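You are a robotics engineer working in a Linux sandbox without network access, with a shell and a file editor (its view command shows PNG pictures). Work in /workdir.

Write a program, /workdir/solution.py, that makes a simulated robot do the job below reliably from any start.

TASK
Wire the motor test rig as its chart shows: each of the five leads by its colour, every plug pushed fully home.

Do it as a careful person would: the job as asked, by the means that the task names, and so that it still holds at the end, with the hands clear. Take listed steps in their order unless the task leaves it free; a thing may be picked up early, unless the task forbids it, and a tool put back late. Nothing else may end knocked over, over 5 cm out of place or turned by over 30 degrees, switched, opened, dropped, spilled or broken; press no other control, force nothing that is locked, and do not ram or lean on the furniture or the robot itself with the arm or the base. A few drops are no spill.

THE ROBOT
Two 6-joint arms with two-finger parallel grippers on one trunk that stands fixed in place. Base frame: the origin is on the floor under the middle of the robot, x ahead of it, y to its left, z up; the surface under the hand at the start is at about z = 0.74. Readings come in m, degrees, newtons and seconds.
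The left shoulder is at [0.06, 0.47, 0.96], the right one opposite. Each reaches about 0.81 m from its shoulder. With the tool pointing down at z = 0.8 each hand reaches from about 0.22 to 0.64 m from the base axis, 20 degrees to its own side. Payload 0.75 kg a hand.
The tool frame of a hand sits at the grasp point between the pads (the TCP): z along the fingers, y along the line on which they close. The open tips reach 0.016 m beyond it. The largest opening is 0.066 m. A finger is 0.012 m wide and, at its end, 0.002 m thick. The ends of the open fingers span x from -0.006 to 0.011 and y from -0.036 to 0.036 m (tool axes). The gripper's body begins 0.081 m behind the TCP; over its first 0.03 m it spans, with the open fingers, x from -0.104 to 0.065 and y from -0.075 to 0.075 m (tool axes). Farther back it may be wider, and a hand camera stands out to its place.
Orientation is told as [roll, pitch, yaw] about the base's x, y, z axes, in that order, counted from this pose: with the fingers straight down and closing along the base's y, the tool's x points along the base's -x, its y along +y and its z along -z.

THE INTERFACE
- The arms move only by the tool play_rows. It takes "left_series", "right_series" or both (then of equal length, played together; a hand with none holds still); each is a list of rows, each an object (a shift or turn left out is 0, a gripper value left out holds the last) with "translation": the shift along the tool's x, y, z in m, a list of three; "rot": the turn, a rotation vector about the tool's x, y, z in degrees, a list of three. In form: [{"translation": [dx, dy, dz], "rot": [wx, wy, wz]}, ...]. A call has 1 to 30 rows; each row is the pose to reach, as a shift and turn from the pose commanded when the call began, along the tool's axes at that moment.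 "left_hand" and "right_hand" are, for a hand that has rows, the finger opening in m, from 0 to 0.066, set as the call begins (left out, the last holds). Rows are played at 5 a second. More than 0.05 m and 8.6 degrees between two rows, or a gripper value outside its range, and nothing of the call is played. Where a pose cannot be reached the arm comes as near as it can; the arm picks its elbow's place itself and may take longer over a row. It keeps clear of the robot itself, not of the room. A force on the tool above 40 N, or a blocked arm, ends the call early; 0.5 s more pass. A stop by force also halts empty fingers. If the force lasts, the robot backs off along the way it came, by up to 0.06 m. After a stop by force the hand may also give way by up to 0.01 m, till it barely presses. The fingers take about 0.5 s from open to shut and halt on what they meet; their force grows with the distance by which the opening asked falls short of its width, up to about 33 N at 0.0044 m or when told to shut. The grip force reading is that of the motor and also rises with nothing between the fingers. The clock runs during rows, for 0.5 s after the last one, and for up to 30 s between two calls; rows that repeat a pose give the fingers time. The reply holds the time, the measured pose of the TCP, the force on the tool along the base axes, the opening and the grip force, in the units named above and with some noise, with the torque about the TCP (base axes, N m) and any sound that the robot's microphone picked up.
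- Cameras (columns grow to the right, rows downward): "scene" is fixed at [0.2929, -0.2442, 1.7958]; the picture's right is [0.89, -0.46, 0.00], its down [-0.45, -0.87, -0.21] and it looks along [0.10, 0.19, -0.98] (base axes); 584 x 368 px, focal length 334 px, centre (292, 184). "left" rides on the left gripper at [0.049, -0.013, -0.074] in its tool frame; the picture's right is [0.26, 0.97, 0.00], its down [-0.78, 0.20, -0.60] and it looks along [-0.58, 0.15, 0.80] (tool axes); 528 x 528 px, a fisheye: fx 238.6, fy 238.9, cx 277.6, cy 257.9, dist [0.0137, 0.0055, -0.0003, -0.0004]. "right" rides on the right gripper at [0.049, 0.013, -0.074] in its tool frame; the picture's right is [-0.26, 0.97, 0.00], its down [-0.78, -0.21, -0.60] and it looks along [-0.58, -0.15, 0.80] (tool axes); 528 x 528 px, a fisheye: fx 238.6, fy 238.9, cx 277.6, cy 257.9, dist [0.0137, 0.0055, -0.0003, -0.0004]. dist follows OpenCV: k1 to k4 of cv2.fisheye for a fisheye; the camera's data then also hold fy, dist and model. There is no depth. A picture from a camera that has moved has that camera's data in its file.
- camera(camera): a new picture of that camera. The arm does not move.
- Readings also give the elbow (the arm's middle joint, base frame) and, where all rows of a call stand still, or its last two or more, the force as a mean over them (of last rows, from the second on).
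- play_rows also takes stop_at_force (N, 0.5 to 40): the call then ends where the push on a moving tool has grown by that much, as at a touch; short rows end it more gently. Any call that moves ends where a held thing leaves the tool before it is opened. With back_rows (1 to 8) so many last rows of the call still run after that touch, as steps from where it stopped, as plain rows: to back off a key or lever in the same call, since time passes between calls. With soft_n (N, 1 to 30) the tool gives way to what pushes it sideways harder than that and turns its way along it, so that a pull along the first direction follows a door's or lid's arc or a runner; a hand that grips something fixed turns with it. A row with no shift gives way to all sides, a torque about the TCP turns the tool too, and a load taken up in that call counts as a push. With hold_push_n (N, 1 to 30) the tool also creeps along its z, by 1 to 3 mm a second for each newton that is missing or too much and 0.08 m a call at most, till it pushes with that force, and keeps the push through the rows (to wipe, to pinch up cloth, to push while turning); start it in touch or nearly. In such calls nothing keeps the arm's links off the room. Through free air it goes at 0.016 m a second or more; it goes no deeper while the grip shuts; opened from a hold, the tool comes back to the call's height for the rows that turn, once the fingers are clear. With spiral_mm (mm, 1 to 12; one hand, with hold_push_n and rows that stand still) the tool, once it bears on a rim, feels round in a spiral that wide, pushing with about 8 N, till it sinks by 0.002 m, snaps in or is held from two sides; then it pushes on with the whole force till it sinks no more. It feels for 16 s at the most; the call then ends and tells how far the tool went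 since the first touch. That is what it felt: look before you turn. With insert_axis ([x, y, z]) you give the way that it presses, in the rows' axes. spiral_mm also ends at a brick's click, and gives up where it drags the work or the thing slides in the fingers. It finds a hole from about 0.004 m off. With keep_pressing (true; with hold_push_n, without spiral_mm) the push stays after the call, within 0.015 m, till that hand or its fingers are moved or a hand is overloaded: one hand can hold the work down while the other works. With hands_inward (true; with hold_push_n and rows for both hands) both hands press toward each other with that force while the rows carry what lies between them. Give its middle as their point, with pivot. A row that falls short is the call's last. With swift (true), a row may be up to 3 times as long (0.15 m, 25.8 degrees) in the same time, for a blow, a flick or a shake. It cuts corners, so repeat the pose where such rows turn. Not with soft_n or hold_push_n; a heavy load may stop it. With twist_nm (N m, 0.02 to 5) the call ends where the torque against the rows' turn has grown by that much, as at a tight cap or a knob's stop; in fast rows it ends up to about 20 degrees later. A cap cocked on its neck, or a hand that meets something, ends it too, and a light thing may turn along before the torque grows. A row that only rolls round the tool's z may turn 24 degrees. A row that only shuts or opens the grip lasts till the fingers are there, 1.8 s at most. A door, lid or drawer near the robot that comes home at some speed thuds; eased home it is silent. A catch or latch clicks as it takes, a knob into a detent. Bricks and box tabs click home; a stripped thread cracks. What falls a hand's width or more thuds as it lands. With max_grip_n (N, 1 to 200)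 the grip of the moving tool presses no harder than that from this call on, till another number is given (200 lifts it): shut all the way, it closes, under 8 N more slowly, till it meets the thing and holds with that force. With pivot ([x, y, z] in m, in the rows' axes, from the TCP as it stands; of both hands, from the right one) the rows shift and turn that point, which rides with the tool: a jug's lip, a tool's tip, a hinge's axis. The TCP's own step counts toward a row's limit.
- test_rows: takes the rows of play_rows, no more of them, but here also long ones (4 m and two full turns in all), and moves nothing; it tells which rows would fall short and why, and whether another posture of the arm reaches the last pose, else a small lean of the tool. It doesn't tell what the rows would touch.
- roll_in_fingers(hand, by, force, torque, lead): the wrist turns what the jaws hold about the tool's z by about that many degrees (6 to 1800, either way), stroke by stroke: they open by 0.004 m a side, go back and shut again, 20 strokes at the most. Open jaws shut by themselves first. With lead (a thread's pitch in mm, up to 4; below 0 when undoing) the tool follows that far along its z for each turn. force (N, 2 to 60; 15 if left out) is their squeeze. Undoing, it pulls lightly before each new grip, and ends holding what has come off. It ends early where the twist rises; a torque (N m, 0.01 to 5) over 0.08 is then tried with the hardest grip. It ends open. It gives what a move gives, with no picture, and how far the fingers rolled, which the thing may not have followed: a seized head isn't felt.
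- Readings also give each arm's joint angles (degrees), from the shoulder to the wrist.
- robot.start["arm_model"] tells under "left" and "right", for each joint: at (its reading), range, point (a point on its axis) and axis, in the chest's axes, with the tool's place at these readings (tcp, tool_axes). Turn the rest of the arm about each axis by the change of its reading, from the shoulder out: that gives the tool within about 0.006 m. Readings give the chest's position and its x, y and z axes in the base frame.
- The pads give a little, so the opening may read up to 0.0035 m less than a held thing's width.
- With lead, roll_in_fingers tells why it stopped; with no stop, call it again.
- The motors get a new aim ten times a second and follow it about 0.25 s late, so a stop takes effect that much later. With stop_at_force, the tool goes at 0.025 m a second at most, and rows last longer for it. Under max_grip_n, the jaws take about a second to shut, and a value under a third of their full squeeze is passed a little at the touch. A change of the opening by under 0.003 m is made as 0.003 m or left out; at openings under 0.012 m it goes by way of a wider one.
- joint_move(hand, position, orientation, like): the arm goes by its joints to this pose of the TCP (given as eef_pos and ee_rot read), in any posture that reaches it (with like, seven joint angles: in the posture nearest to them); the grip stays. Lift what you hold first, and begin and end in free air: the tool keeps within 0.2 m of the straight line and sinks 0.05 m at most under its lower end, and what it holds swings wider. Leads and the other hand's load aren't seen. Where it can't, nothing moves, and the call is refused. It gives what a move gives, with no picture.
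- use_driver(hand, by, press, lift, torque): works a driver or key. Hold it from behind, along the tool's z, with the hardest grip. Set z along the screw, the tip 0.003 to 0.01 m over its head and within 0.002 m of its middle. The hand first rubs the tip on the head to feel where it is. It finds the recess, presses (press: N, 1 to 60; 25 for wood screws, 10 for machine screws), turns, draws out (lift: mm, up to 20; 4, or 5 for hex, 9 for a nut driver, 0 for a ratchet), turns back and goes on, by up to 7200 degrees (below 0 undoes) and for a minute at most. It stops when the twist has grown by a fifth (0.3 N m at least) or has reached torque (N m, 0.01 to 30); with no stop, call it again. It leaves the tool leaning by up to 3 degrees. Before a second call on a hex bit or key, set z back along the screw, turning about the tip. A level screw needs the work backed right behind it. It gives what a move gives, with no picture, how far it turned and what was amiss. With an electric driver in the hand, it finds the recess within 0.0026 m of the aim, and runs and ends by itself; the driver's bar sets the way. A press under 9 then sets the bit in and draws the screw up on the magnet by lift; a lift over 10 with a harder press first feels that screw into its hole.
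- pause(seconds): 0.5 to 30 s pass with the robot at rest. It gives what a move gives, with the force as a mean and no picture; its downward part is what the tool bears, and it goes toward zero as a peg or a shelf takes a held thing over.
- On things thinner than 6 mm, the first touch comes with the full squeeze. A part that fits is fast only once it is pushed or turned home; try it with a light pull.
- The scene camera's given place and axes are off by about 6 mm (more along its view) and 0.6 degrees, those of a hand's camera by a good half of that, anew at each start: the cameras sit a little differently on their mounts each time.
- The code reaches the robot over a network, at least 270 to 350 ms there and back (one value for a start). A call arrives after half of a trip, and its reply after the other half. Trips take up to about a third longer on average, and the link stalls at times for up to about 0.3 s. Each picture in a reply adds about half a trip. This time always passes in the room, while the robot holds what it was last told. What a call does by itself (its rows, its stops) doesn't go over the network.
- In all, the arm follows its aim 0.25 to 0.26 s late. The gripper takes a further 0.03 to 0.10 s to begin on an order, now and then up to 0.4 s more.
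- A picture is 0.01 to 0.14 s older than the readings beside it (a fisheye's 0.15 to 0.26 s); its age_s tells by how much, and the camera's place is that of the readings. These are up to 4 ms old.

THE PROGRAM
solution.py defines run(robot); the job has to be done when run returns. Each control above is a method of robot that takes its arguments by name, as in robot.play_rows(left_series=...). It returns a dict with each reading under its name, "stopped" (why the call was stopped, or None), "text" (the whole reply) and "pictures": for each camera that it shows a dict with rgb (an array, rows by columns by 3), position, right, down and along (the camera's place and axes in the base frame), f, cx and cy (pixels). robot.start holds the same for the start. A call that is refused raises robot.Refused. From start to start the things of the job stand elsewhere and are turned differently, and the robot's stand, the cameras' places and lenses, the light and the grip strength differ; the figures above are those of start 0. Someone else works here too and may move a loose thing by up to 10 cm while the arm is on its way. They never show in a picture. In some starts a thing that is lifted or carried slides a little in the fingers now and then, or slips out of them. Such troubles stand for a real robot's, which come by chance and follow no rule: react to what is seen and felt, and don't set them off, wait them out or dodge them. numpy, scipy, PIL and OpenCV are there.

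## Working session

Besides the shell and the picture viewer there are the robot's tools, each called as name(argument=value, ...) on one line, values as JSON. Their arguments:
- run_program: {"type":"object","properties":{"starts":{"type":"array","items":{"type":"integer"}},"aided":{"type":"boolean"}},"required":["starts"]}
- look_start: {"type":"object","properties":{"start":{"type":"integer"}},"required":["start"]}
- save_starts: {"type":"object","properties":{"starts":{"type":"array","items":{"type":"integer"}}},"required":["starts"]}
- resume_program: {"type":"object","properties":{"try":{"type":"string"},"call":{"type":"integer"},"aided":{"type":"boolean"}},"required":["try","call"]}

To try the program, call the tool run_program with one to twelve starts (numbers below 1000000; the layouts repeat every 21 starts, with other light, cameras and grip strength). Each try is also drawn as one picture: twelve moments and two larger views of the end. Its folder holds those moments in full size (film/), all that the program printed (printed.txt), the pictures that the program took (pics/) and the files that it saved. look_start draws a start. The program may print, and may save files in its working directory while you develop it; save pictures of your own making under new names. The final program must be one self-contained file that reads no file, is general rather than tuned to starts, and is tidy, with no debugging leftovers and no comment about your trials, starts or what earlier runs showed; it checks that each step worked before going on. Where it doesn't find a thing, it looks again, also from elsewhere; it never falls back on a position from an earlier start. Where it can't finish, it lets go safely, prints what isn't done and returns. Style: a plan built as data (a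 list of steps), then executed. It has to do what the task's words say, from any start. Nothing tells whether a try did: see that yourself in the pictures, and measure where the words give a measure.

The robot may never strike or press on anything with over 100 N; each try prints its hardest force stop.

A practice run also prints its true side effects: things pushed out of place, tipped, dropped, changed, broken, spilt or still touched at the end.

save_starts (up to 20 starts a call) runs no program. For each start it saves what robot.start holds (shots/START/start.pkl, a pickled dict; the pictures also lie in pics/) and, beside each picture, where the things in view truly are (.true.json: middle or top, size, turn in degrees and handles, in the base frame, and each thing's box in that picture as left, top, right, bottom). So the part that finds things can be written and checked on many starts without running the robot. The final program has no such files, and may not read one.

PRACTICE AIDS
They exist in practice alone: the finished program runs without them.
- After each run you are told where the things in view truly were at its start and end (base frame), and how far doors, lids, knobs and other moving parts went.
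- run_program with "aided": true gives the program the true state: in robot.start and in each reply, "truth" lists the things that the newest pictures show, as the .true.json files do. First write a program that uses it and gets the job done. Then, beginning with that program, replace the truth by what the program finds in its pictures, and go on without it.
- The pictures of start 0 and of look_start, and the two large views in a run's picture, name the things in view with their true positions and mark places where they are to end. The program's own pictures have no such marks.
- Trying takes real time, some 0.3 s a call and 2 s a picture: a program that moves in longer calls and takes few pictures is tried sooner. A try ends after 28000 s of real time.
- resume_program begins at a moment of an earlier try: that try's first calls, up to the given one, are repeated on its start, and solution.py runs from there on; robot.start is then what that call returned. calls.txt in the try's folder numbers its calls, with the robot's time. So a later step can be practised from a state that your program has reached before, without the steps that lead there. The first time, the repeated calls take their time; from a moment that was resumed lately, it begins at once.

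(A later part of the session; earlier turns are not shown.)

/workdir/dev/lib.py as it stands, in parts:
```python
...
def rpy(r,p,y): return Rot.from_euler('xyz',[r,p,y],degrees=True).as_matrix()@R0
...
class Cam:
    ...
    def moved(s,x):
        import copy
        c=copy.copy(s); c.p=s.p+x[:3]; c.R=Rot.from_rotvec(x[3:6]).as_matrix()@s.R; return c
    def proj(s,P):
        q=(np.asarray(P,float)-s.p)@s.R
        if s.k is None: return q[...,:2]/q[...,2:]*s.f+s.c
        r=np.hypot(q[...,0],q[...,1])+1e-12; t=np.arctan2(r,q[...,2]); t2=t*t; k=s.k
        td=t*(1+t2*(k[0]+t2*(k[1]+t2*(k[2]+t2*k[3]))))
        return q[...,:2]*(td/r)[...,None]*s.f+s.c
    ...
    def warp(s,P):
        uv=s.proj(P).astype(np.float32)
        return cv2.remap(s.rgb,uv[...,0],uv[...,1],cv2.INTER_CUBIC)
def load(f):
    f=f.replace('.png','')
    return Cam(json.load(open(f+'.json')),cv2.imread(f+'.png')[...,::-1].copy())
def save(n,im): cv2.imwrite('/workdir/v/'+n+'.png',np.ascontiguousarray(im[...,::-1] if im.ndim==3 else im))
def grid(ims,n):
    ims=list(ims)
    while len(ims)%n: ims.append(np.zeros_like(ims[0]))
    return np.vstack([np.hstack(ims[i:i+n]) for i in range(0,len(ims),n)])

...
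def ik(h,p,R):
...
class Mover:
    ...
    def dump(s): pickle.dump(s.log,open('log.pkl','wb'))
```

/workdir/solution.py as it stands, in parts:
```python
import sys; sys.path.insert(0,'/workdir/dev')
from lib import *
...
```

```bash
cd /workdir; python3 -c "
import sys; sys.path.insert(0,'dev')
from lib import *
np.set_printoptions(precision=2)
for st,h in ((0,'left'),(3,'right')):
  log=pickle.load(open(f'runs/003_start{st}/log.pkl','rb'))
  qp=None
  for e in log:
    if e['h']==h and e['tag'] in('','sync'):
        r=e['r'];p,R=np.array(r[h+'_eef_pos']),rpy(*r[h+'_ee_rot'])
        qc=ik(h,*e['cmd']); q=ik(h,p,R)
        if qp is not None: print(e['tag'],'q',np.degrees(qc).round().astype(int),'mv',np.degrees(qc-qp).round().astype(int),'dp',((p-e['cmd'][0])*1000).round(1),'dq',np.degrees(q-qc))
        qp=qc
"
```

```text
 q [ 51   7 115 -34  44  73] mv [ 26  23  -4 -34 -34  48] dp [-4.3  4.  -6.5] dq [0.11 0.3  0.67 0.37 0.49 0.02]
 q [ 35  13 128 -53  28 104] mv [-15   7  13 -18 -15  31] dp [-1.7 -0.2 -0.9] dq [ 0.09  0.01  0.07  0.68  0.06 -0.58]
 q [ 38  10 125 -27  24  59] mv [  3  -3  -3  26  -4 -45] dp [ -6.3   4.7 -13. ] dq [0.15 1.53 0.44 0.   0.54 0.44]
 q [ 25  15 116  41  23 -15] mv [-14   4  -9  68  -1 -75] dp [-6.4  2.4 -5.7] dq [ 0.1   0.01  0.9  -0.66  0.21  0.81]
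 q [ 63  35  84 -52  43 118] mv [ 39  20 -32 -93  20 134] dp [-1.5  2.8 -9.2] dq [-0.09  0.62  0.35  0.56 -0.08 -0.53]
 q [ 56  24  96 -40  33  91] mv [ -7 -11  12  12 -10 -28] dp [ -1.3   2.  -18.6] dq [ 0.17  2.11 -0.19 -0.45  0.53  0.71]
 q [ 38  -1 133 -30  21  83] mv [-18 -25  37  10 -13  -8] dp [-3.7  1.8 -9.2] dq [ 0.09  1.11  0.31  0.45  0.11 -0.29]
 q [ 71  43  66 -49  72 108] mv [ 32  43 -67 -19  51  25] dp [-3.7  1.9 -9. ] dq [ 0.19  0.34  0.9   0.37 -0.26 -0.1 ]
 q [ 70  50  55 -47  73  95] mv [  0   8 -11   2   1 -13] dp [-1.6  2.9 -8.6] dq [-0.01  0.2   1.16  0.1  -0.49 -0.13]
 q [ 50  11 112 -30  47  93] mv [-20 -39  56  17 -26  -2] dp [ -2.1   1.8 -11.6] dq [ 0.03  1.59 -0.03  0.25  0.3  -0.34]
 q [ 57  40  65 -24  52  52] mv [  7  29 -46   5   5 -41] dp [ -1.5   2.8 -11.2] dq [-0.04  0.62  0.79 -0.03 -0.32  0.47]
 q [ 53  34  84 -16  36  40] mv [ -4  -6  19   9 -16 -12] dp [ -0.9   4.  -21.3] dq [-0.15  2.36 -0.46  0.08  0.51  0.19]
 q [ 57  16 123 -63  39 120] mv [  4 -18  38 -48   4  81] dp [ -0.9   3.1 -10.6] dq [-0.39  1.35  0.06  0.42 -0.57 -0.56]
 q [ 45  15 111 -45  34  69] mv [-13  -1 -12  19  -6 -51] dp [ -4.1   4.9 -17.3] dq [-0.04  1.68  0.61  0.12  0.22 -0.22]
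 q [45 34 89  6 25 23] mv [  0  20 -22  51  -9 -46] dp [-3.6  4.6 -7.6] dq [-0.02  0.34  0.42 -0.52  0.87  0.63]
 q [ 60  39  82 -48  42  90] mv [ 15   4  -7 -54  17  67] dp [-3.7  3.4 -7.3] dq [ 0.08  0.16  0.89  0.29 -0.16 -0.34]
 q [ 35   4 127 -37  22  61] mv [-25 -35  46  10 -20 -29] dp [-2.1  2.6 -9.4] dq [ 0.    1.18  0.16 -0.35  0.32  0.49]
 q [ 60  29  97 -33  31  78] mv [ 25  25 -30   4  10  17] dp [-5.1  4.9 -7.2] dq [ 0.27  0.09  1.21 -0.44 -0.09  0.39]
 q [ 50  30  98 -35  43  73] mv [-10   1   1  -2  12  -6] dp [-2.6  0.1 -5.7] dq [ 0.08  0.55  0.13  0.48 -0.24  0.02]
 q [ 47  18 119 -55  41 101] mv [ -3 -13  21 -20  -1  28] dp [ -3.8   2.4 -12. ] dq [ 0.07  1.54  0.24  0.16 -0.21 -0.13]
 q [ 47  30  94 -27  35  87] mv [  0  12 -26  28  -7 -14] dp [-4.7  5.4 -7.4] dq [ 0.01  0.15  1.05 -0.05  0.18  0.19]
 q [ 58  23 113 -65  28 138] mv [ 11  -7  20 -38  -7  51] dp [ -2.8   4.4 -14.4] dq [ 0.02  1.66 -0.01  0.96  0.26 -0.51]
 q [ 60  29 116 -85  41 131] mv [  1   6   3 -20  13  -7] dp [-1.1  1.3 -4. ] dq [-0.02  0.4   0.08  0.22 -0.15  0.28]
 q [ 50  34  86 -24  54  83] mv [-10   5 -30  61  14 -48] dp [-4.5  3.  -6.7] dq [ 0.27  0.28  0.95 -0.37 -0.15  0.6 ]
 q [ 56  31  88 -54  42 102] mv [  7  -4   2 -30 -12  19] dp [ -2.4   4.2 -21.1] dq [ 0.02  2.01  0.14  0.41  0.52 -0.08]
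 q [ 51  21 103 -32  33  77] mv [ -5  -9  15  22  -9 -25] dp [ -1.4   3.  -14.7] dq [-0.07  1.66  0.02  0.03  0.16  0.05]
 q [ 47  31  98 -34  28  77] mv [-4 10 -5 -2 -6  0] dp [-4.2  4.  -7.3] dq [0.04 0.31 0.77 0.09 0.08 0.37]
 q [ 46  30  98 -33  28  75] mv [-1  0  0  1  0 -2] dp [ -4.9   4.5 -15.4] dq [ 0.03  1.37  0.44  0.31  0.19 -0.34]
 q [ 46  30  98 -33  28  75] mv [0 0 0 0 0 0] dp [ -4.6   4.5 -14.8] dq [ 0.07  1.31  0.48 -0.1   0.16  0.01]
 q [ 46  30  98 -33  28  75] mv [0 0 0 0 0 0] dp [ -4.    4.8 -14.3] dq [ 0.03  1.24  0.57 -0.52  0.02  0.41]
 q [ 46  30  98 -33  28  75] mv [0 0 0 0 0 0] dp [ -4.4   4.6 -14.5] dq [-0.02  1.26  0.47  0.27  0.1  -0.39]
 q [ 46  30  98 -33  28  75] mv [0 0 0 0 0 0] dp [ -4.3   4.5 -14.1] dq [-0.06  1.2   0.49  0.38  0.02 -0.52]
 q [ 25 -17 119   0  78  25] mv [-21 -47  21  33  50 -50] dp [ 1.2 -1.3 -5.5] dq [ 0.23  1.19  0.   -0.12 -0.25  0.46]
 q [ 51   7 115 -34  44  73] mv [ 26  23  -4 -34 -34  48] dp [-3.2 -6.2 -4.4] dq [-0.13 -0.1   0.86  0.1   0.52  0.02]
 q [ 42  16 129 -65  19 107] mv [ -9   9  13 -31 -25  34] dp [-0.3 -0.4  0.1] dq [ 0.18  0.03 -0.16  0.77  0.6  -0.52]
 q [ 67  29  97 -59  46 117] mv [ 25  13 -32   6  27  11] dp [-3.7 -3.1 -7.3] dq [ 0.18  0.29  0.83  0.09 -0.21  0.04]
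 q [ 46  17 116 -64  41 106] mv [-20 -12  19  -5  -6 -12] dp [ -2.8  -1.7 -13.9] dq [ 0.14  1.75  0.17 -0.2  -0.03  0.32]
 q [ 58  22 101 -18  25  73] mv [ 11   5 -15  47 -15 -32] dp [-3.5 -5.2 -8.6] dq [ 0.16  0.38  0.68 -0.41  0.66  0.71]
 q [ 55  22 112 -42  35  76] mv [ -3   0  11 -25  10   2] dp [-0.6  0.3 -3.5] dq [-0.01  0.49 -0.09  0.23 -0.22 -0.06]
 q [ 62  29 104 -61  21 121] mv [  7   7  -8 -19 -15  45] dp [-1.8 -6.1 -8. ] dq [-0.01  0.44  0.63  0.36  0.48 -0.18]
 q [  37   11  128 -101   21  109] mv [-24 -18  24 -39   1 -12] dp [ -3.2  -1.5 -11.8] dq [ 0.07  1.32  0.29 -0.09 -0.05  0.2 ]
 q [ 59  29 102 -37  39  81] mv [ 22  18 -27  64  18 -28] dp [-3.9 -2.8 -4.9] dq [ 0.27  0.27  0.54 -0.    0.2   0.16]
 q [ 67  39  72 -42  61  75] mv [  8  10 -29  -5  22  -6] dp [-2.1 -1.8 -9.3] dq [-0.    0.66  0.34  0.51 -0.09  0.  ]
 q [ 46  22 109 -30  45  71] mv [-21 -16  36  13 -16  -4] dp [ -4.9  -3.9 -11.8] dq [ 0.15  1.35  0.49 -0.12  0.03  0.19]
 q [ 58  22 105 -39  41  63] mv [ 12   0  -4 -10  -4  -7] dp [ -4.7  -6.4 -16.6] dq [0.04 1.62 0.58 0.44 0.35 0.03]
 q [ 58  43  82 -52  28  77] mv [  1  20 -23 -13 -13  14] dp [ -0.7  -6.3 -10.2] dq [-0.19  0.63  0.44  0.43  0.49 -0.24]
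 q [ 59  23 107 -46  37  73] mv [  1 -19  25   6   9  -4] dp [  1.   -4.8 -15.9] dq [-0.5   1.94  0.02 -0.03 -0.44 -0.16]
 q [ 48  32  97 -45  52  94] mv [-11   9 -10   1  15  21] dp [-3.8 -3.8 -6. ] dq [-0.    0.22  0.92 -0.05 -0.28  0.01]
 q [ 28  10 124 -21  27  32] mv [-20 -22  27  24 -25 -62] dp [-2.6 -0.9 -9.8] dq [ 0.15  1.49 -0.13 -0.19  0.26  0.08]
 q [ 51  13 119 -46  27  92] mv [ 23   3  -5 -25   0  60] dp [-3.7 -4.5 -7.9] dq [ 0.05  0.49  0.79 -0.13  0.06  0.28]
 q [ 50  26  91 -36  50  96] mv [ -1  13 -28  10  23   4] dp [-3.4 -3.7 -7.5] dq [ 0.02  0.18  1.12 -0.16 -0.31  0.1 ]
 q [ 73  60  48 -50  85  97] mv [ 23  34 -43 -13  35   1] dp [-3.4 -2.6 -9.7] dq [ 0.14  0.48  0.81  0.48 -0.23 -0.01]
 q [ 49   8 119 -37  27  95] mv [-24 -52  72  12 -58  -2] dp [ -0.4  -1.6 -12.7] dq [-0.08  1.74 -0.05 -0.24 -0.06  0.1 ]
 q [52 33 76 -8 43 43] mv [  3  25 -43  29  16 -52] dp [-1.7 -5.4 -8.8] dq [-0.22  0.08  1.34  0.02 -0.46 -0.02]
 q [ 62  27  97 -44  38  94] mv [  9  -6  21 -35  -5  51] dp [ -2.   -4.3 -17.7] dq [-0.08  1.81  0.23  0.18 -0.03  0.22]
 q [ 59  22 109 -50  44  86] mv [-2 -5 12 -7  5 -8] dp [ -2.9  -0.8 -13.7] dq [ 0.1   1.81 -0.27  0.71 -0.11 -0.31]
 q [ 59  34  84 -56  29  91] mv [  0  12 -25  -5 -15   5] dp [-4.5 -4.7 -9.8] dq [ 0.28  0.2   1.09 -0.1   0.56  0.49]
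 q [ 53  16 117 -42  21  87] mv [ -6 -18  32  13  -8  -5] dp [ -1.3  -3.  -14.1] dq [-0.09  1.78 -0.04 -0.04  0.02 -0.21]
 q [ 51  21 103 -32  33  77] mv [ -2   5 -14  10  12  -9] dp [-2.5 -3.6 -6.2] dq [-0.14  0.19  0.8   0.22 -0.32 -0.18]
 q [ 47  31  98 -34  28  77] mv [-4 10 -5 -2 -6  0] dp [-3.8 -7.8 -8.7] dq [-0.38  0.13  1.42  0.03 -0.47  0.21]
 q [ 47  31  96 -33  29  75] mv [ 0  0 -2  1  1 -2] dp [ -3.8  -5.1 -15.9] dq [-0.11  1.4   0.53  0.03 -0.14  0.16]
 q [ 47  31  96 -33  29  75] mv [0 0 0 0 0 0] dp [ -3.8  -5.  -15.6] dq [-0.1   1.34  0.63 -0.16 -0.29  0.33]
 q [ 47  31  96 -33  29  75] mv [0 0 0 0 0 0] dp [ -3.7  -4.9 -15.2] dq [-0.1   1.31  0.59 -0.09 -0.22  0.24]
 q [ 47  31  96 -33  29  75] mv [0 0 0 0 0 0] dp [ -3.6  -4.8 -14.8] dq [-0.09  1.28  0.56 -0.09 -0.18  0.41]
 q [ 47  31  96 -33  29  75] mv [0 0 0 0 0 0] dp [ -3.6  -4.6 -14.5] dq [-0.11  1.24  0.56  0.07 -0.25  0.07]
 q [ 25 -17 119   0  78  25] mv [-22 -48  23  33  49 -51] dp [ 2.2  1.6 -4.6] dq [ 0.23  1.13 -0.13 -0.16 -0.38  0.36]
```

```bash
cd /workdir; cat > dev/geo.py <<'EOF'
import sys; sys.path.insert(0,'/workdir/dev')
from lib import *
from scipy.ndimage import map_coordinates, gaussian_filter
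# rig frame: x=0 at plate, z=0 mat
G0=dict(sy=np.array([.285,.235,.185,.115,.069,.023,-.045,-.09,-.135,-.18,-.255,-.305,-.355])+0.035,sz=0.05,r=0.0115,h=0.001,
        by=np.array([[.313,.157],[.141,-.003],[-.018,-.207],[-.227,-.383]])+0.035,z0=0.002,z1=0.078,z1s=0.08,z0s=0.0)
def plateness(rgb): return rgb.min(2).astype(np.float32)
def candidates(c,x0,z0=0.79,res=0.0015):
    Z,Y=np.meshgrid(z0+np.arange(0.075,-0.075,-res),np.arange(0.5,-0.5,-res),indexing='ij')
    uv=c.proj(np.stack([Z*0+x0,Y,Z],-1)).astype(np.float32)
    im=np.log(cv2.remap(plateness(c.rgb),uv[...,0],uv[...,1],cv2.INTER_LINEAR)+8)
    best=np.zeros(im.shape,np.float32)
    for r in (0.0095,0.0115,0.014):
        k=int(1.45*r/res+1); yy,xx=np.mgrid[-k:k+1,-k:k+1]; d=np.hypot(yy,xx)*res
        inner=(d<0.85*r)&(d>0.3*r); m=cv2.filter2D(im,-1,(inner/inner.sum()).astype(np.float32))
        a=np.arctan2(yy,xx); lo=None; li=None
        for j in range(8):
            sec=np.cos(a-j*np.pi/4)>0.92
            o=sec&(d>1.1*r)&(d<1.45*r); v=cv2.filter2D(im,-1,(o/o.sum()).astype(np.float32))
            i=sec&inner; u=cv2.filter2D(im,-1,(i/i.sum()).astype(np.float32))
            lo=v-np.maximum(u,m) if lo is None else np.minimum(lo,v-np.maximum(u,m))
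        best=np.maximum(best,lo)
    best=cv2.GaussianBlur(best,(0,0),1)
    pk=(best==cv2.dilate(best,np.ones((13,13))))&(best>0.2)
    return np.stack([Y[pk],Z[pk]],1),uv[pk].astype(float),best[pk]
def associate(yz,sy,y0,win=0.06):
    best=(0,None)
    for a in range(len(yz)):
        for b in range(len(yz)):
            dy=yz[a,0]-yz[b,0]
            if dy<0.03 or abs(yz[a,1]-yz[b,1])>0.15*dy+0.002: continue
            for i in range(13):
                if abs(yz[a,0]-sy[i]-y0)>win: continue
                for j in range(i+1,13):
                    s=dy/(sy[i]-sy[j])
                    if not 0.85<s<1.18: continue
                    P=yz[a]+(yz[b]-yz[a])*((sy-sy[i])/(sy[j]-sy[i]))[:,None]
                    D=np.linalg.norm(P[:,None]-yz[None],axis=2); d=D.min(1)
                    sc=np.sum(np.clip(1-(d/0.008)**2,0,1))-0.3*(abs(yz[a,0]-sy[i]-y0)/win)**2
                    if sc>best[0]: best=(sc,[(k,D[k].argmin()) for k in range(13) if d[k]<0.008])
    return best
def model(G):
    P=[];D=[];K=[]
    a=np.arange(20)*np.pi/10
    for i,y in enumerate(G['sy']):
        d=np.stack([a*0,np.cos(a),np.sin(a)],1)
        P.append([-G['h'],y,G['sz']]+G['r']*d);D.append(d);K+=[i]*len(a)
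    for b,(ya,yb) in enumerate(G['by']):
        ys=np.linspace(ya-0.008,yb+0.008,24); zs=np.linspace(0.012,0.07,9)
        for z,dz,k in ((G['z0'] if b else G['z0s'],1,20),(G['z1'] if b else G['z1s'],-1 if b else 1,30)):
            P.append(np.stack([ys*0,ys,ys*0+z],1));D.append(np.tile([0,0,dz],(24,1)));K+=[k+b]*24
        if b:
          for y,dy,k in ((ya,-1,40),(yb,1,50)):
            P.append(np.stack([zs*0,zs*0+y,zs],1));D.append(np.tile([0,dy,0],(9,1)));K+=[k+b]*9
    return np.vstack(P),np.vstack(D).astype(float),np.array(K)
def edges(c,im,P,D,L):
    T=np.cross(D,[1,0,0]); u=c.proj(P); t=c.proj(P+1e-4*T)-u; t/=np.linalg.norm(t,axis=1,keepdims=True)
    n=np.stack([-t[:,1],t[:,0]],1); g=((c.proj(P+1e-4*D)-u)*n).sum(1); n*=np.sign(g)[:,None]; ppm=np.abs(g)*10
    o=np.arange(-L-1.5,L+1.6,0.5)
    S=u[:,None,None]+o[None,:,None,None]*n[:,None,None]+np.array([-1,0,1])[None,None,:,None]*t[:,None,None]
    pr=map_coordinates(im,[S[...,1],S[...,0]],order=1).mean(2)
    dv=(pr[:,4:]-pr[:,:-4])/(pr[:,4:]+pr[:,:-4]+12); oo=o[2:-2]
    gr=pr[:,3:-1]-pr[:,1:-3]
    k=np.argmax((gr*(dv>0.1)*(1-0.4*(oo/L)**2))[:,1:-1],1)+1; i=np.arange(len(P))
    a,b,cc=gr[i,k-1],gr[i,k],gr[i,k+1]
    off=oo[k]+0.5*np.clip(0.5*(a-cc)/np.minimum(a-2*b+cc,-1e-3),-1,1)
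    ok=(dv[i,k]>0.1)&(b>=a)&(b>=cc)&(ppm>0.45)&(np.linalg.norm(u-c.c,axis=1)<255)&(u.min(1)>8)&(u.max(1)<520)
    return ok,u+off[:,None]*n,n
def localise(c,org,G):
    """returns camera in rig frame"""
    yz,uv,sc=candidates(c,org[0])
    s,pairs=associate(yz,G['sy'],org[1])
    if pairs is None or len(pairs)<3: return None
    c=c.moved(np.r_[-np.array(org),0,0,0]); c0=c
    S=np.array([[0,G['sy'][k],G['sz']] for k,_ in pairs]); U=uv[[j for _,j in pairs]]
    sig=np.array([.008]*3+[.06]*3)
    x=least_squares(lambda x:np.r_[(c0.moved(x).proj(S)-U).ravel()/1.5,x/sig],np.zeros(6),loss='soft_l1').x
    P,D,K=model(G); im=gaussian_filter(plateness(c.rgb),0.6)
    for L,f in ((4,1.5),(4,1),(3,0.6),(2,0.4),(2,0.4)):
        ok,m,n=edges(c0.moved(x),im,P,D,L)
        def res(x):
            r=((c0.moved(x).proj(P[ok])-m[ok])*n[ok]).sum(1)/f
            return np.r_[np.sign(r)*np.sqrt(np.log1p(r*r)),x/sig]
        x=least_squares(res,x,x_scale=sig).x
    r=((c0.moved(x).proj(P)-m)*n).sum(1)
    return dict(cam=c0.moved(x),c0=c0,x=x,ok=ok,m=m,n=n,r=r,pairs=pairs)
if __name__=='__main__':
    out=[]
    for st,org in ((0,[0.553,-0.035,0.74]),(3,[0.538,0.01,0.74])):
        log=pickle.load(open(f'/workdir/runs/003_start{st}/log.pkl','rb'))
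        for e in log:
            if e['tag'].startswith('pic') and e['h']!='scene':
                L=localise(Cam(e['pic']),org,G0)
                if L is None: print(st,e['h'],'none'); continue
                print(st,e['h'],[k for k,_ in L['pairs']],(L['x'][:3]*1000).round(1),np.degrees(L['x'][3:]).round(1),L['ok'].sum(),(L['ok']&(abs(L['r'])<0.6)).sum())
                out.append((st,org,e,L))
    pickle.dump(out,open('/workdir/dev/loc.pkl','wb'))
EOF
time python3 dev/geo.py | awk 'NR%3==0'
```

```text
0 left [0, 1, 2] [ 5.4  8.  21.8] [ 0.9  2.4 -1.6] 99 98
0 left [3, 4, 5, 6, 7, 8, 9, 10, 11, 12] [ 9.7 -1.2 25.7] [ 0.9  3.  -1.3] 259 233
0 left [0, 1, 2, 3, 4, 5, 6, 7, 8, 9] [10.3 -9.1 34.4] [ 0.6  4.3 -0.6] 295 269
0 left [1, 2, 5, 6, 7] [ 9.4 -0.3 24.3] [ 1.   3.4 -1.2] 187 159
0 left [4, 5, 6] [ 9.   2.9 19. ] [ 1.   2.9 -1.7] 154 132
0 left [3, 4, 5, 6] [ 8.3  2.2 34.6] [ 0.4  4.5 -1.9] 183 173
0 left [1, 2, 3, 5, 6, 7] [ 7.   0.1 19.6] [ 0.9  2.5 -1.4] 201 164
0 left [0, 1, 2, 6] [ 6.6  0.8 19.2] [ 0.8  1.9 -1.6] 140 120
0 left [6, 7, 8, 9] [ 7.2  0.8 21.1] [ 1.   3.5 -1.3] 155 129
0 left [2, 3, 6, 7, 8, 9] [ 7.2  1.2 20.2] [ 1.   3.2 -1.4] 178 155
0 right [0, 1, 2, 3, 4, 5, 6, 7, 8] [16.  -0.1 33.7] [-0.4  5.3  1.8] 302 275
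0 right [6, 7, 8, 9] [12.1  9.  28.9] [-1.   4.8 -0.5] 155 122
0 right [6, 7, 8, 9] [12.4 10.  29.5] [-0.9  5.  -0.4] 144 111
0 right [6, 7, 8, 9, 11, 12] [ 5.   1.5 20.7] [-0.8  2.4  0.9] 232 200
0 right none
0 right [5, 6, 7, 8, 9, 10] [17.6 -2.8 16.6] [-0.8  2.7  1.6] 188 142
0 right [4, 5, 6, 8, 9, 10, 11] [17.8 -0.3 19. ] [-0.1  2.4  1.9] 240 204
0 right [0, 1, 2, 3, 4, 5, 6, 7, 8, 9, 10] [15.6  1.1 21.8] [-0.5  2.9  1.8] 304 262
0 right [3, 4, 5, 8] [16.1 -2.4 18.2] [-0.5  4.2  1.9] 177 140
0 right [3, 4, 7, 8, 9] [18.2 -2.5 19.4] [-0.4  4.7  2. ] 212 176
3 left [0, 1, 2] [ 2.4  3.6 14.8] [-0.5  3.4  0.3] 111 106
3 left [4, 5, 6, 7, 8, 9, 10, 11, 12] [ 8.5 -6.6 17.4] [-0.6  4.1  0.5] 266 230
3 left [0, 4, 5, 6, 7, 8, 9, 10, 11] [ 0.1 -8.9 20.7] [-0.9  3.3  0.1] 257 223
3 left [2, 6, 7, 8] [  6.3 -12.7  15.9] [0.  4.8 1.2] 160 135
3 left [5, 6, 7] [ 4.6 -9.5 11.1] [-0.1  3.9  0.9] 145 123
3 left [4, 5, 6, 7] [ 5.3 -8.9 26.1] [-0.4  5.8  0.7] 195 184
3 left [2, 3, 4, 6, 7, 8] [ 5.2 -4.8 10.9] [-0.3  3.4  1. ] 188 157
3 left [0, 1, 2, 3, 4] [ 4.2 -2.7 11.2] [-0.3  3.3  0.9] 167 144
3 left [6, 7, 8, 9] [ 5.2 -6.3 12.7] [-0.2  4.3  1. ] 154 121
3 left [3, 4, 7, 8, 9] [ 6.1 -5.8 13. ] [-0.4  4.5  1. ] 185 165
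3 right [2, 3, 4, 5, 6, 7, 8, 9] [ 3.  -9.6 33.2] [-1.8  4.4 -1.9] 245 223
3 right [8, 9, 10, 11] [-20.8 -13.5  15.6] [-2.8  0.8 -2.5] 127 113
3 right [8, 9, 10] [-18.  -11.7  18.7] [-2.6  1.6 -1.9] 119 113
3 right [7, 8, 9, 10, 12] [-15.5 -11.2  21. ] [-2.9  2.1 -2.8] 158 137
3 right none
3 right [6, 7, 8, 9, 10, 11] [-4.4 -8.4 17.9] [-3.1  2.  -2.4] 171 148
3 right [0, 1, 2, 6, 7, 10, 11, 12] [ -7.4 -10.   20.5] [-2.9  3.8 -1.2] 219 202
3 right [0, 1, 2, 3, 4, 5, 6, 7, 8, 9] [  0.3 -10.3  18.9] [-1.9  3.5 -2. ] 297 264
3 right none
3 right [5, 6, 9, 10] [ -7.2 -15.4  16. ] [-2.6  3.4 -1.6] 143 134
real	0m25.917s
user	0m25.348s
sys	0m0.634s
```

```bash
cd /workdir; cat > dev/ba.py <<'EOF'
from geo import *
from scipy.sparse import lil_matrix
out=pickle.load(open('/workdir/dev/loc.pkl','rb'))
def unpack(g):
    G=dict(G0); G['sy']=g[:13]; G['sz']=0.05; G['r']=g[13]; G['h']=g[14]; G['by']=g[15:23].reshape(4,2); G['z0'],G['z1'],G['z1s'],G['z0s']=g[23:27]; return G
g=np.r_[G0['sy'],G0['r'],G0['h'],G0['by'].ravel(),G0['z0'],G0['z1'],G0['z1s'],G0['z0s'],0,0,0,0]
X=np.array([o[3]['x'] for o in out]); N=len(out)
ims=[gaussian_filter(plateness(o[2]['pic']['rgb']),0.6) for o in out]
ci=[(o[0]==3)*2+(o[2]['h']=='right') for o in out]
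sig=np.array([.02]*3+[.1]*3)
for it in range(4):
    P,D,K=model(unpack(g))
    E=[edges(o[3]['c0'].moved(x),im,P,D,2.5) for o,x,im in zip(out,X,ims)]
    for inner in range(3):
        Hs=np.zeros((len(g),len(g)));bs=np.zeros(len(g));keep=[]
        Pg=[model(unpack(g+1e-5*np.eye(len(g))[k]))[0] for k in range(27)]; P=model(unpack(g))[0]
        for o,x,(ok,m,n),k in zip(out,X,E,ci):
            f=lambda x,P:((o[3]['c0'].moved(x).proj(P[ok])-m[ok])*n[ok]).sum(1)+g[27+k]
            r=f(x,P); w=1/(1+(r/0.25)**2)/0.04
            Jx=np.stack([(f(x+1e-6*e,P)-r)/1e-6 for e in np.eye(6)],1)
            Jg=np.zeros((len(r),len(g))); Jg[:,:27]=np.stack([(f(x,p)-r)/1e-5 for p in Pg],1); Jg[:,27+k]=1
            A=np.linalg.inv(Jx.T*w@Jx+np.diag(sig**-2)); B=Jx.T*w@Jg; bx=Jx.T*w@r+x/sig**2
            Hs+=Jg.T*w@Jg-B.T@A@B; bs+=Jg.T*w@r-B.T@A@bx; keep.append((A,B,bx,r))
        Hs[1,1]+=1e14;Hs[11,11]+=1e14
        dg=-np.linalg.solve(Hs+np.eye(len(g)),bs); g=g+dg
        X=X+np.array([-A@(bx+B@dg) for A,B,bx,r in keep])
    print('med',np.median(np.abs(np.concatenate([k[3] for k in keep]))))
G=unpack(g); print({k:np.round(np.array(v)*1000,2) for k,v in G.items()},g[27:]); print(np.diff(G['sy'])*1000)
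pickle.dump((G,X),open('/workdir/dev/ba.pkl','wb'))
EOF
cd dev; time python3 ba.py
```

```text
med 0.13260234145948463
med 0.12115558922072635
med 0.1209069276212847
med 0.11462753448812374
{'sy': array([ 320.74,  270.  ,  219.38,  148.67,  102.27,   55.89,  -12.64,  -59.01, -105.42, -151.85, -221.47, -270.  , -318.56]), 'sz': np.float64(50.0), 'r': np.float64(11.29), 'h': np.float64(0.99), 'by': array([[ 1374.79, -1585.16],
       [  172.24,    32.33],
       [   15.28,  -174.45],
       [ -196.89,  -342.86]]), 'z0': np.float64(4.68), 'z1': np.float64(77.53), 'z1s': np.float64(79.83), 'z0s': np.float64(4.6)} [ 0.2145  0.1837  0.2188 -0.0765]
[-50.736  -50.6165 -70.7123 -46.4049 -46.3807 -68.5237 -46.3728 -46.41   -46.431  -69.6221 -48.5261 -48.5559]
real	0m4.574s
user	0m4.584s
sys	0m0.164s
```

```bash
cd /workdir; cat > dev/scale.py <<'EOF'
from geo import *
out=pickle.load(open('/workdir/dev/loc.pkl','rb')); G,X=pickle.load(open('/workdir/dev/ba.pkl','rb'))
cams=[o[3]['c0'].moved(x) for o,x in zip(out,X)]
# panel mosaic
Z,Y=np.meshgrid(np.arange(0.1,-0.01,-0.0004),np.arange(0.37,-0.37,-0.0004),indexing='ij')
P=np.stack([Z*0,Y,Z],-1); st=[]
for c in cams[::2]:
    im=c.warp(P).astype(np.float32); d=np.linalg.norm(P-c.p,axis=-1); im[(d>0.3)|(np.linalg.norm(c.proj(P)-c.c,axis=-1)>250)]=np.nan; st.append(im.astype(np.float16))
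st=np.array(st)
mos=np.vstack([np.nan_to_num(np.nanpercentile(st[:,i:i+25].astype(np.float32),75,axis=0)) for i in range(0,len(Z),25)])
np.save('mos.npy',mos)
g=mos.min(2)
for zz in (0.03,):
    row=gaussian_filter(g[int((0.1-0.04)/0.0004):int((0.1-0.03)/0.0004)].mean(0),1); d=np.gradient(row)
    print([(round((0.37-i*0.0004)*1000,1),int(d[i])) for i in range(2,len(d)-2) if abs(d[i])>3 and abs(d[i])==np.abs(d[i-2:i+3]).max()])
ims=[np.clip(mos*1.5,0,255).astype(np.uint8)]
for s in (0,3):
    Xx,Y=np.meshgrid(np.arange(0.01,-0.19,-0.0004),np.arange(0.37,-0.37,-0.0004),indexing='ij')
    P=np.stack([Xx,Y,Xx*0+0.009],-1); acc=0;ww=0
    for c,o in zip(cams,out):
        if o[0]!=s: continue
        im=c.warp(P).astype(np.float32); d=np.linalg.norm(P-c.p,axis=-1); uv=c.proj(P)
        w=((c.p[2]/d)**6/d**2)*(np.linalg.norm(uv-c.c,axis=-1)<245)*(uv[...,1]<185)*(uv[...,1]>2)*(uv[...,0]<525)
        acc=acc+im*w[...,None]; ww=ww+w
    ims.append(np.clip(acc/(ww[...,None]+1e-9)*1.3,0,255).astype(np.uint8))
save('a',np.vstack(ims))
EOF
cd dev; time python3 scale.py 2>&1 | tail -3
```

```text
[(329.6, -3), (301.6, 3), (192.0, -8), (172.0, 13), (32.4, -14), (9.6, 16), (-174.4, -13), (-197.2, 11), (-342.8, -11), (-345.6, 3)]
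real	1m14.034s
user	1m14.056s
sys	0m0.906s
```

View /workdir/v/a.png

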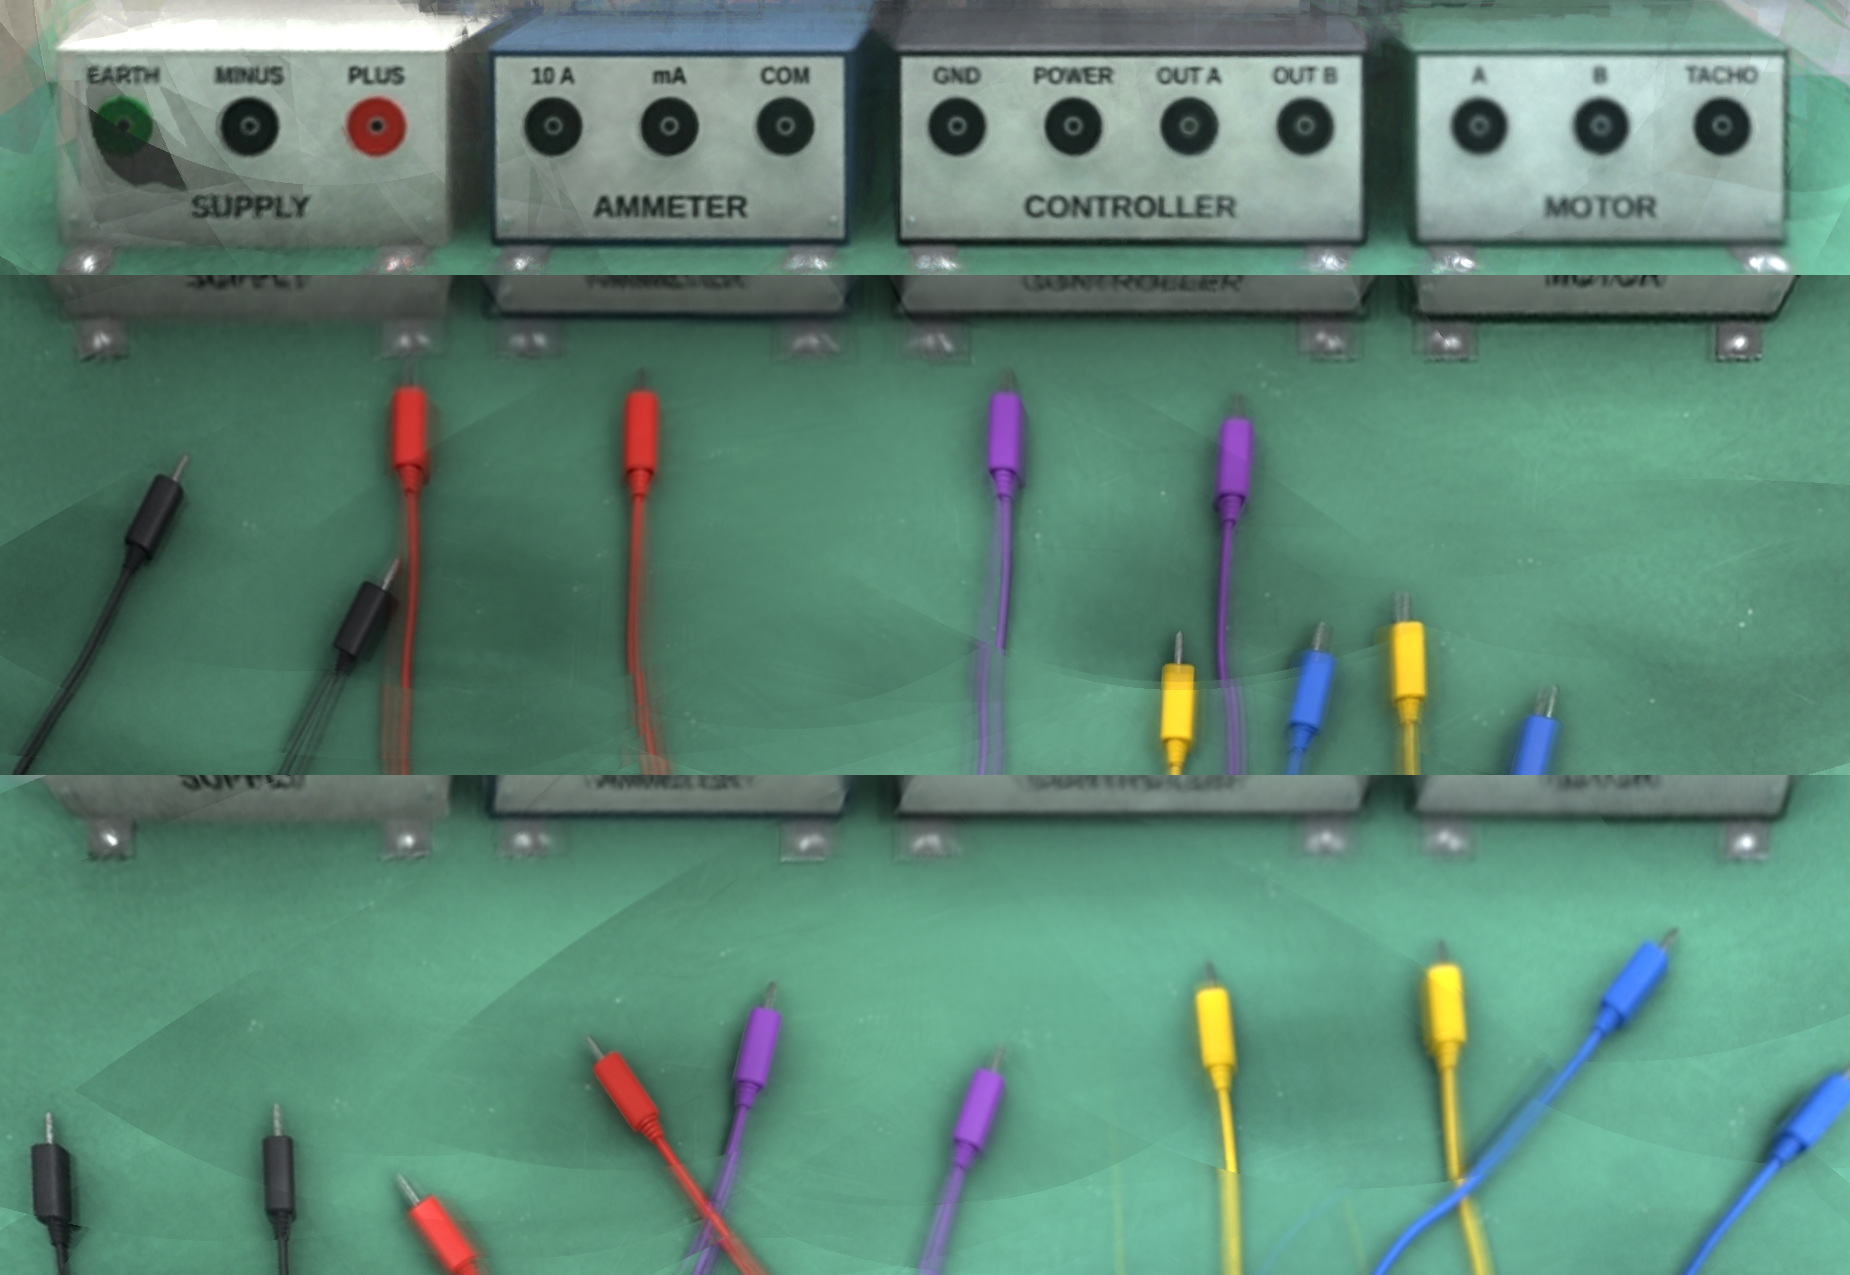

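```bash
cd /workdir/dev; python3 - <<'EOF'
s=open('geo.py').read()
a=s.index('G0=dict'); b=s.index('def plateness')
s=s[:a]+'''SY=(303-np.array([0,48,96,163,207,251,316,360,404,448,514,560,606]))/1000
G0=dict(sy=SY,sz=0.045,r=0.0107,h=0.001,by=np.array([[SY[0]+.024,SY[2]-.024],[SY[3]+.022,SY[5]-.022],[SY[6]+.022,SY[9]-.022],[SY[10]+.023,SY[12]-.023]]),z0=0.002,z1=0.071,z1s=0.073,z0s=0.002)
'''+s[b:]
s=s.replace("(0,[0.553,-0.035,0.74]),(3,[0.538,0.01,0.74])","(0,[0.545,-0.028,0.74]),(3,[0.532,0.022,0.74])").replace("z0=0.79,","z0=0.775,")
open('geo.py','w').write(s)
s=open('ba.py').read().replace("G['sz']=0.05","G['sz']=0.045")
open('ba.py','w').write(s)
EOF
python3 geo.py | grep -c none; python3 ba.py
cat > kinfit.py <<'EOF'
from geo import *
out=pickle.load(open('/workdir/dev/loc.pkl','rb')); G,X=pickle.load(open('/workdir/dev/ba.pkl','rb'))
def joints(h,q):
    s=-1 if h=='left' else 1
    B=Rz(s*q[0]); S=np.array([0.06,-0.47*s,0.96]); E=S+B@Ry(q[1])@[0.0595,0,0.3]; F=B@Ry(q[1]+q[2]); W=E+F@[0,0,.3]; F4=F@Rz(s*q[3]); H=F4@Ry(q[4])
    return np.array([S,S,E,W,W,W]),np.array([[0,0,s],B[:,1],B[:,1],s*F[:,2],F4[:,1],s*H[:,2]])
def grav(h,q):
    P,A=joints(h,q); p,R=fk(h,q)
    ms=[((P[1]+P[2])/2,0.8,1),((P[2]+P[3])/2,0.7,2),(p-0.11*R[:,2]-0.01*R[:,0],0.8,5)]
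    return np.array([sum(m*9.81*A[j]@np.cross(c-P[j],[0,0,-1]) for c,m,k in ms if k>=j) for j in range(6)])
for st in (0,3):
  for h in ('left','right'):
    D=[]
    for o,x in zip(out,X):
        if o[0]!=st or o[2]['h']!=h: continue
        r=o[2]['r']; p,R=np.array(r[h+'_eef_pos']),rpy(*r[h+'_ee_rot']); c=Cam(o[2]['pic']); t=o[3]['c0'].moved(x)
        D.append((p,R,c,t,np.array(o[1]),o[2]))
    mp=np.median([R.T@(c.p-p) for p,R,c,*_ in D],0); mR=Rot.from_matrix([R.T@c.R for p,R,c,*_ in D]).mean().as_matrix()
    print(st,h,len(D),'mount',mp,np.std([R.T@(c.p-p) for p,R,c,*_ in D],0))
    Q=[ik(h,c.p-c.R@mR.T@mp,c.R@mR.T) for p,R,c,*_ in D]; T=[grav(h,q) for q in Q]
    DQ=[q-ik(h,*d[5]['cmd']) for q,d in zip(Q,D)]
    for mode in range(3):
        def res(x):
            o=[]
            for q,tq,dq,(p,R,c,t,org,_) in zip(Q,T,DQ,D):
                pp,RR=fk(h,q+x[:6]+(mode>0)*x[15:21]*tq+(mode>1)*x[21:27]*dq)
                cp=pp+RR@(mp+x[6:9]); cR=RR@Rot.from_rotvec(x[9:12]).as_matrix()@mR
                Y=Rz(x[14]); tp=Y@t.p+org+[x[12],x[13],0]; tR=Y@t.R
                o.append(np.r_[(cp+0.1*cR[:,2]-tp-0.1*tR[:,2])*1000,np.degrees(Rot.from_matrix(cR@tR.T).as_rotvec())*3])
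            return np.r_[np.concatenate(o),x[:6]/0.05,x[6:9]/0.003,x[9:12]/0.006,x[12:14]/0.01,x[14]/0.002,x[15:21]/0.03,x[21:27]/1]
        s=least_squares(res,np.zeros(27),loss='soft_l1',x_scale=0.01); r=s.fun[:6*len(D)].reshape(-1,6); x=s.x
        print('  mode',mode,'rms mm',r[:,:3].std(0).round(2),'deg',(r[:,3:].std(0)/3).round(2),'off',np.degrees(x[:6]).round(2),'mnt',(x[6:9]*1000).round(1),np.degrees(x[9:12]).round(2),'org',(x[12:14]*1000).round(1),'comp',np.degrees(x[15:21]).round(2),x[21:].round(2))
EOF
python3 kinfit.py
```

```text
9
med 0.10853048746786997
med 0.11883075210694544
med 0.12116806588912878
med 0.12488590564524653
{'sy': array([ 303.06,  255.  ,  207.03,  140.01,   96.02,   52.03,  -12.94,  -56.92, -100.93, -144.97, -210.99, -257.  , -303.07]), 'sz': np.float64(45.0), 'r': np.float64(10.72), 'h': np.float64(0.89), 'by': array([[-5596.96, -8920.2 ],
       [  162.34,    29.72],
       [    8.45,  -166.41],
       [ -187.67,  -326.09]]), 'z0': np.float64(1.96), 'z1': np.float64(71.15), 'z1s': np.float64(69.06), 'z0s': np.float64(4.14)} [ 0.2047  0.1849  0.2113 -0.0814]
[-48.0592 -47.9665 -67.0257 -43.9912 -43.9829 -64.9756 -43.978  -44.0125 -44.0363 -66.0166 -46.0148 -46.0708]
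0 left 28 mount [ 0.0478 -0.0131 -0.0746] [0.0002 0.0002 0.0002]
  mode 0 rms mm [0.79 0.53 0.76] deg [0.11 0.24 0.13] off [ 0.48  0.48 -0.37 -1.86 -0.03  0.17] mnt [ 1.6  2.  -2.2] [-0.02 -0.26 -0.03] org [-2.1  2. ] comp [0. 0. 0. 0. 0. 0.] [0. 0. 0. 0. 0. 0.]
  mode 1 rms mm [0.67 0.47 0.56] deg [0.12 0.24 0.13] off [ 0.41  1.14 -0.43 -1.97  0.06  0.07] mnt [ 1.2  1.7 -3. ] [ 0.15 -0.4  -0.02] org [-1.7  1.9] comp [-0.   -0.07 -0.03  0.88  0.23 -0.24] [0. 0. 0. 0. 0. 0.]
  mode 2 rms mm [0.66 0.46 0.56] deg [0.13 0.24 0.12] off [ 0.41  1.18 -0.49 -1.97  0.1   0.06] mnt [ 1.3  1.8 -3. ] [ 0.16 -0.37 -0.02] org [-1.5  1.9] comp [-0.   -0.07 -0.02  0.82  0.15 -0.23] [-0.04 -0.03 -0.06  0.06  0.03  0.06]
0 right 29 mount [ 0.0497  0.0133 -0.0741] [0.0003 0.0003 0.0002]
  mode 0 rms mm [0.84 0.63 0.81] deg [0.12 0.32 0.16] off [ 0.19  0.49 -0.76 -0.74 -0.45 -1.22] mnt [-2.   1.9  6.5] [ 0.22 -0.39 -0.04] org [0.3 1.8] comp [0. 0. 0. 0. 0. 0.] [0. 0. 0. 0. 0. 0.]
  mode 1 rms mm [0.86 0.46 0.61] deg [0.14 0.31 0.16] off [ 0.13  1.46 -1.15 -0.85 -0.31 -1.28] mnt [-1.9  2.1  5. ] [ 0.03 -0.47 -0.04] org [0.4 2. ] comp [ 0.   -0.1   0.04  0.63  0.1  -0.31] [0. 0. 0. 0. 0. 0.]
  mode 2 rms mm [0.86 0.46 0.59] deg [0.14 0.31 0.16] off [ 0.11  1.38 -1.02 -0.89 -0.31 -1.26] mnt [-1.7  2.2  5.2] [ 0.02 -0.44 -0.04] org [0.4 1.9] comp [-0.   -0.1  -0.    0.59  0.08 -0.25] [ 0.07  0.02  0.08  0.06 -0.    0.07]
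3 left 28 mount [ 0.0483 -0.0129 -0.0747] [0.0002 0.0002 0.0002]
  mode 0 rms mm [0.7  0.44 0.87] deg [0.15 0.23 0.12] off [ 0.1   0.53 -0.25 -0.29 -0.3   1.23] mnt [-3.3  1.6  8.8] [-0.05 -0.68 -0.02] org [ 8.9 -0.4] comp [0. 0. 0. 0. 0. 0.] [0. 0. 0. 0. 0. 0.]
  mode 1 rms mm [0.6  0.37 0.81] deg [0.17 0.22 0.12] off [ 0.06  0.99 -0.22 -0.5  -0.2   1.25] mnt [-3.6  1.2  8. ] [ 0.12 -0.75 -0.02] org [ 9.  -0.4] comp [ 0.   -0.05 -0.04  0.88 -0.06 -0.23] [0. 0. 0. 0. 0. 0.]
  mode 2 rms mm [0.56 0.38 0.84] deg [0.17 0.21 0.11] off [ 0.05  1.04 -0.36 -0.52 -0.17  1.26] mnt [-3.6  1.2  8.1] [ 0.13 -0.71 -0.02] org [ 9.4 -0.5] comp [-0.   -0.04 -0.    0.72 -0.05 -0.2 ] [ 0.07 -0.04 -0.06  0.12  0.03  0.1 ]
3 right 26 mount [ 0.0479  0.013  -0.0731] [0.0002 0.0003 0.0002]
  mode 0 rms mm [0.47 0.25 0.72] deg [0.06 0.31 0.06] off [ 0.16  0.24  0.3  -0.55  2.54  0.92] mnt [ 2.8  4.6 -6.1] [-0.03  0.07 -0.01] org [-1.4 -0.9] comp [0. 0. 0. 0. 0. 0.] [0. 0. 0. 0. 0. 0.]
  mode 1 rms mm [0.44 0.22 0.61] deg [0.07 0.33 0.06] off [ 0.18  0.28  0.59 -0.48  2.59  0.94] mnt [ 2.8  4.5 -6.4] [-0.05  0.1  -0.01] org [-1.4 -0.6] comp [ 0.    0.01 -0.14 -0.38  0.03 -0.05] [0. 0. 0. 0. 0. 0.]
  mode 2 rms mm [0.42 0.2  0.57] deg [0.07 0.33 0.07] off [ 0.19  0.23  0.64 -0.48  2.57  0.95] mnt [ 3.   4.2 -6.5] [-0.04  0.1  -0.01] org [-1.6 -0.8] comp [ 0.    0.01 -0.16 -0.41  0.05 -0.07] [-0.09  0.03  0.03  0.04 -0.04  0.03]
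```

```bash
cd /workdir/dev; python3 - <<'EOF'
from lib import *
ims=[]
for st in (0,3):
    log=pickle.load(open(f'/workdir/runs/003_start{st}/log.pkl','rb'))
    for h in ('left','right'):
        for e in [e for e in log if e['tag']=='picopen' and e['h']==h][1:]:
            c=Cam(e['pic']); r=e['r']; p,R=np.array(r[h+'_eef_pos']),rpy(*r[h+'_ee_rot']); o=r[h+'_opening']
            im=(255*(c.rgb/255.)**0.6).astype(np.uint8)[150:330,170:390]; im=cv2.resize(im,None,fx=2,fy=2,interpolation=cv2.INTER_CUBIC)
            for s in (-1,1):
                for x in (-0.006,0.006):
                    u=(c.proj(p+R@[x,s*o/2,0.016])-[170,150]+0.5)*2-0.5
                    cv2.circle(im,tuple(u.round().astype(int)),2,(255,255,0),-1)
            cv2.putText(im,f'{st} {h} {o}',(5,15),0,0.5,(255,255,255))
            ims.append(im)
save('a',grid(ims,4))
EOF
```

```text
(no output)
```

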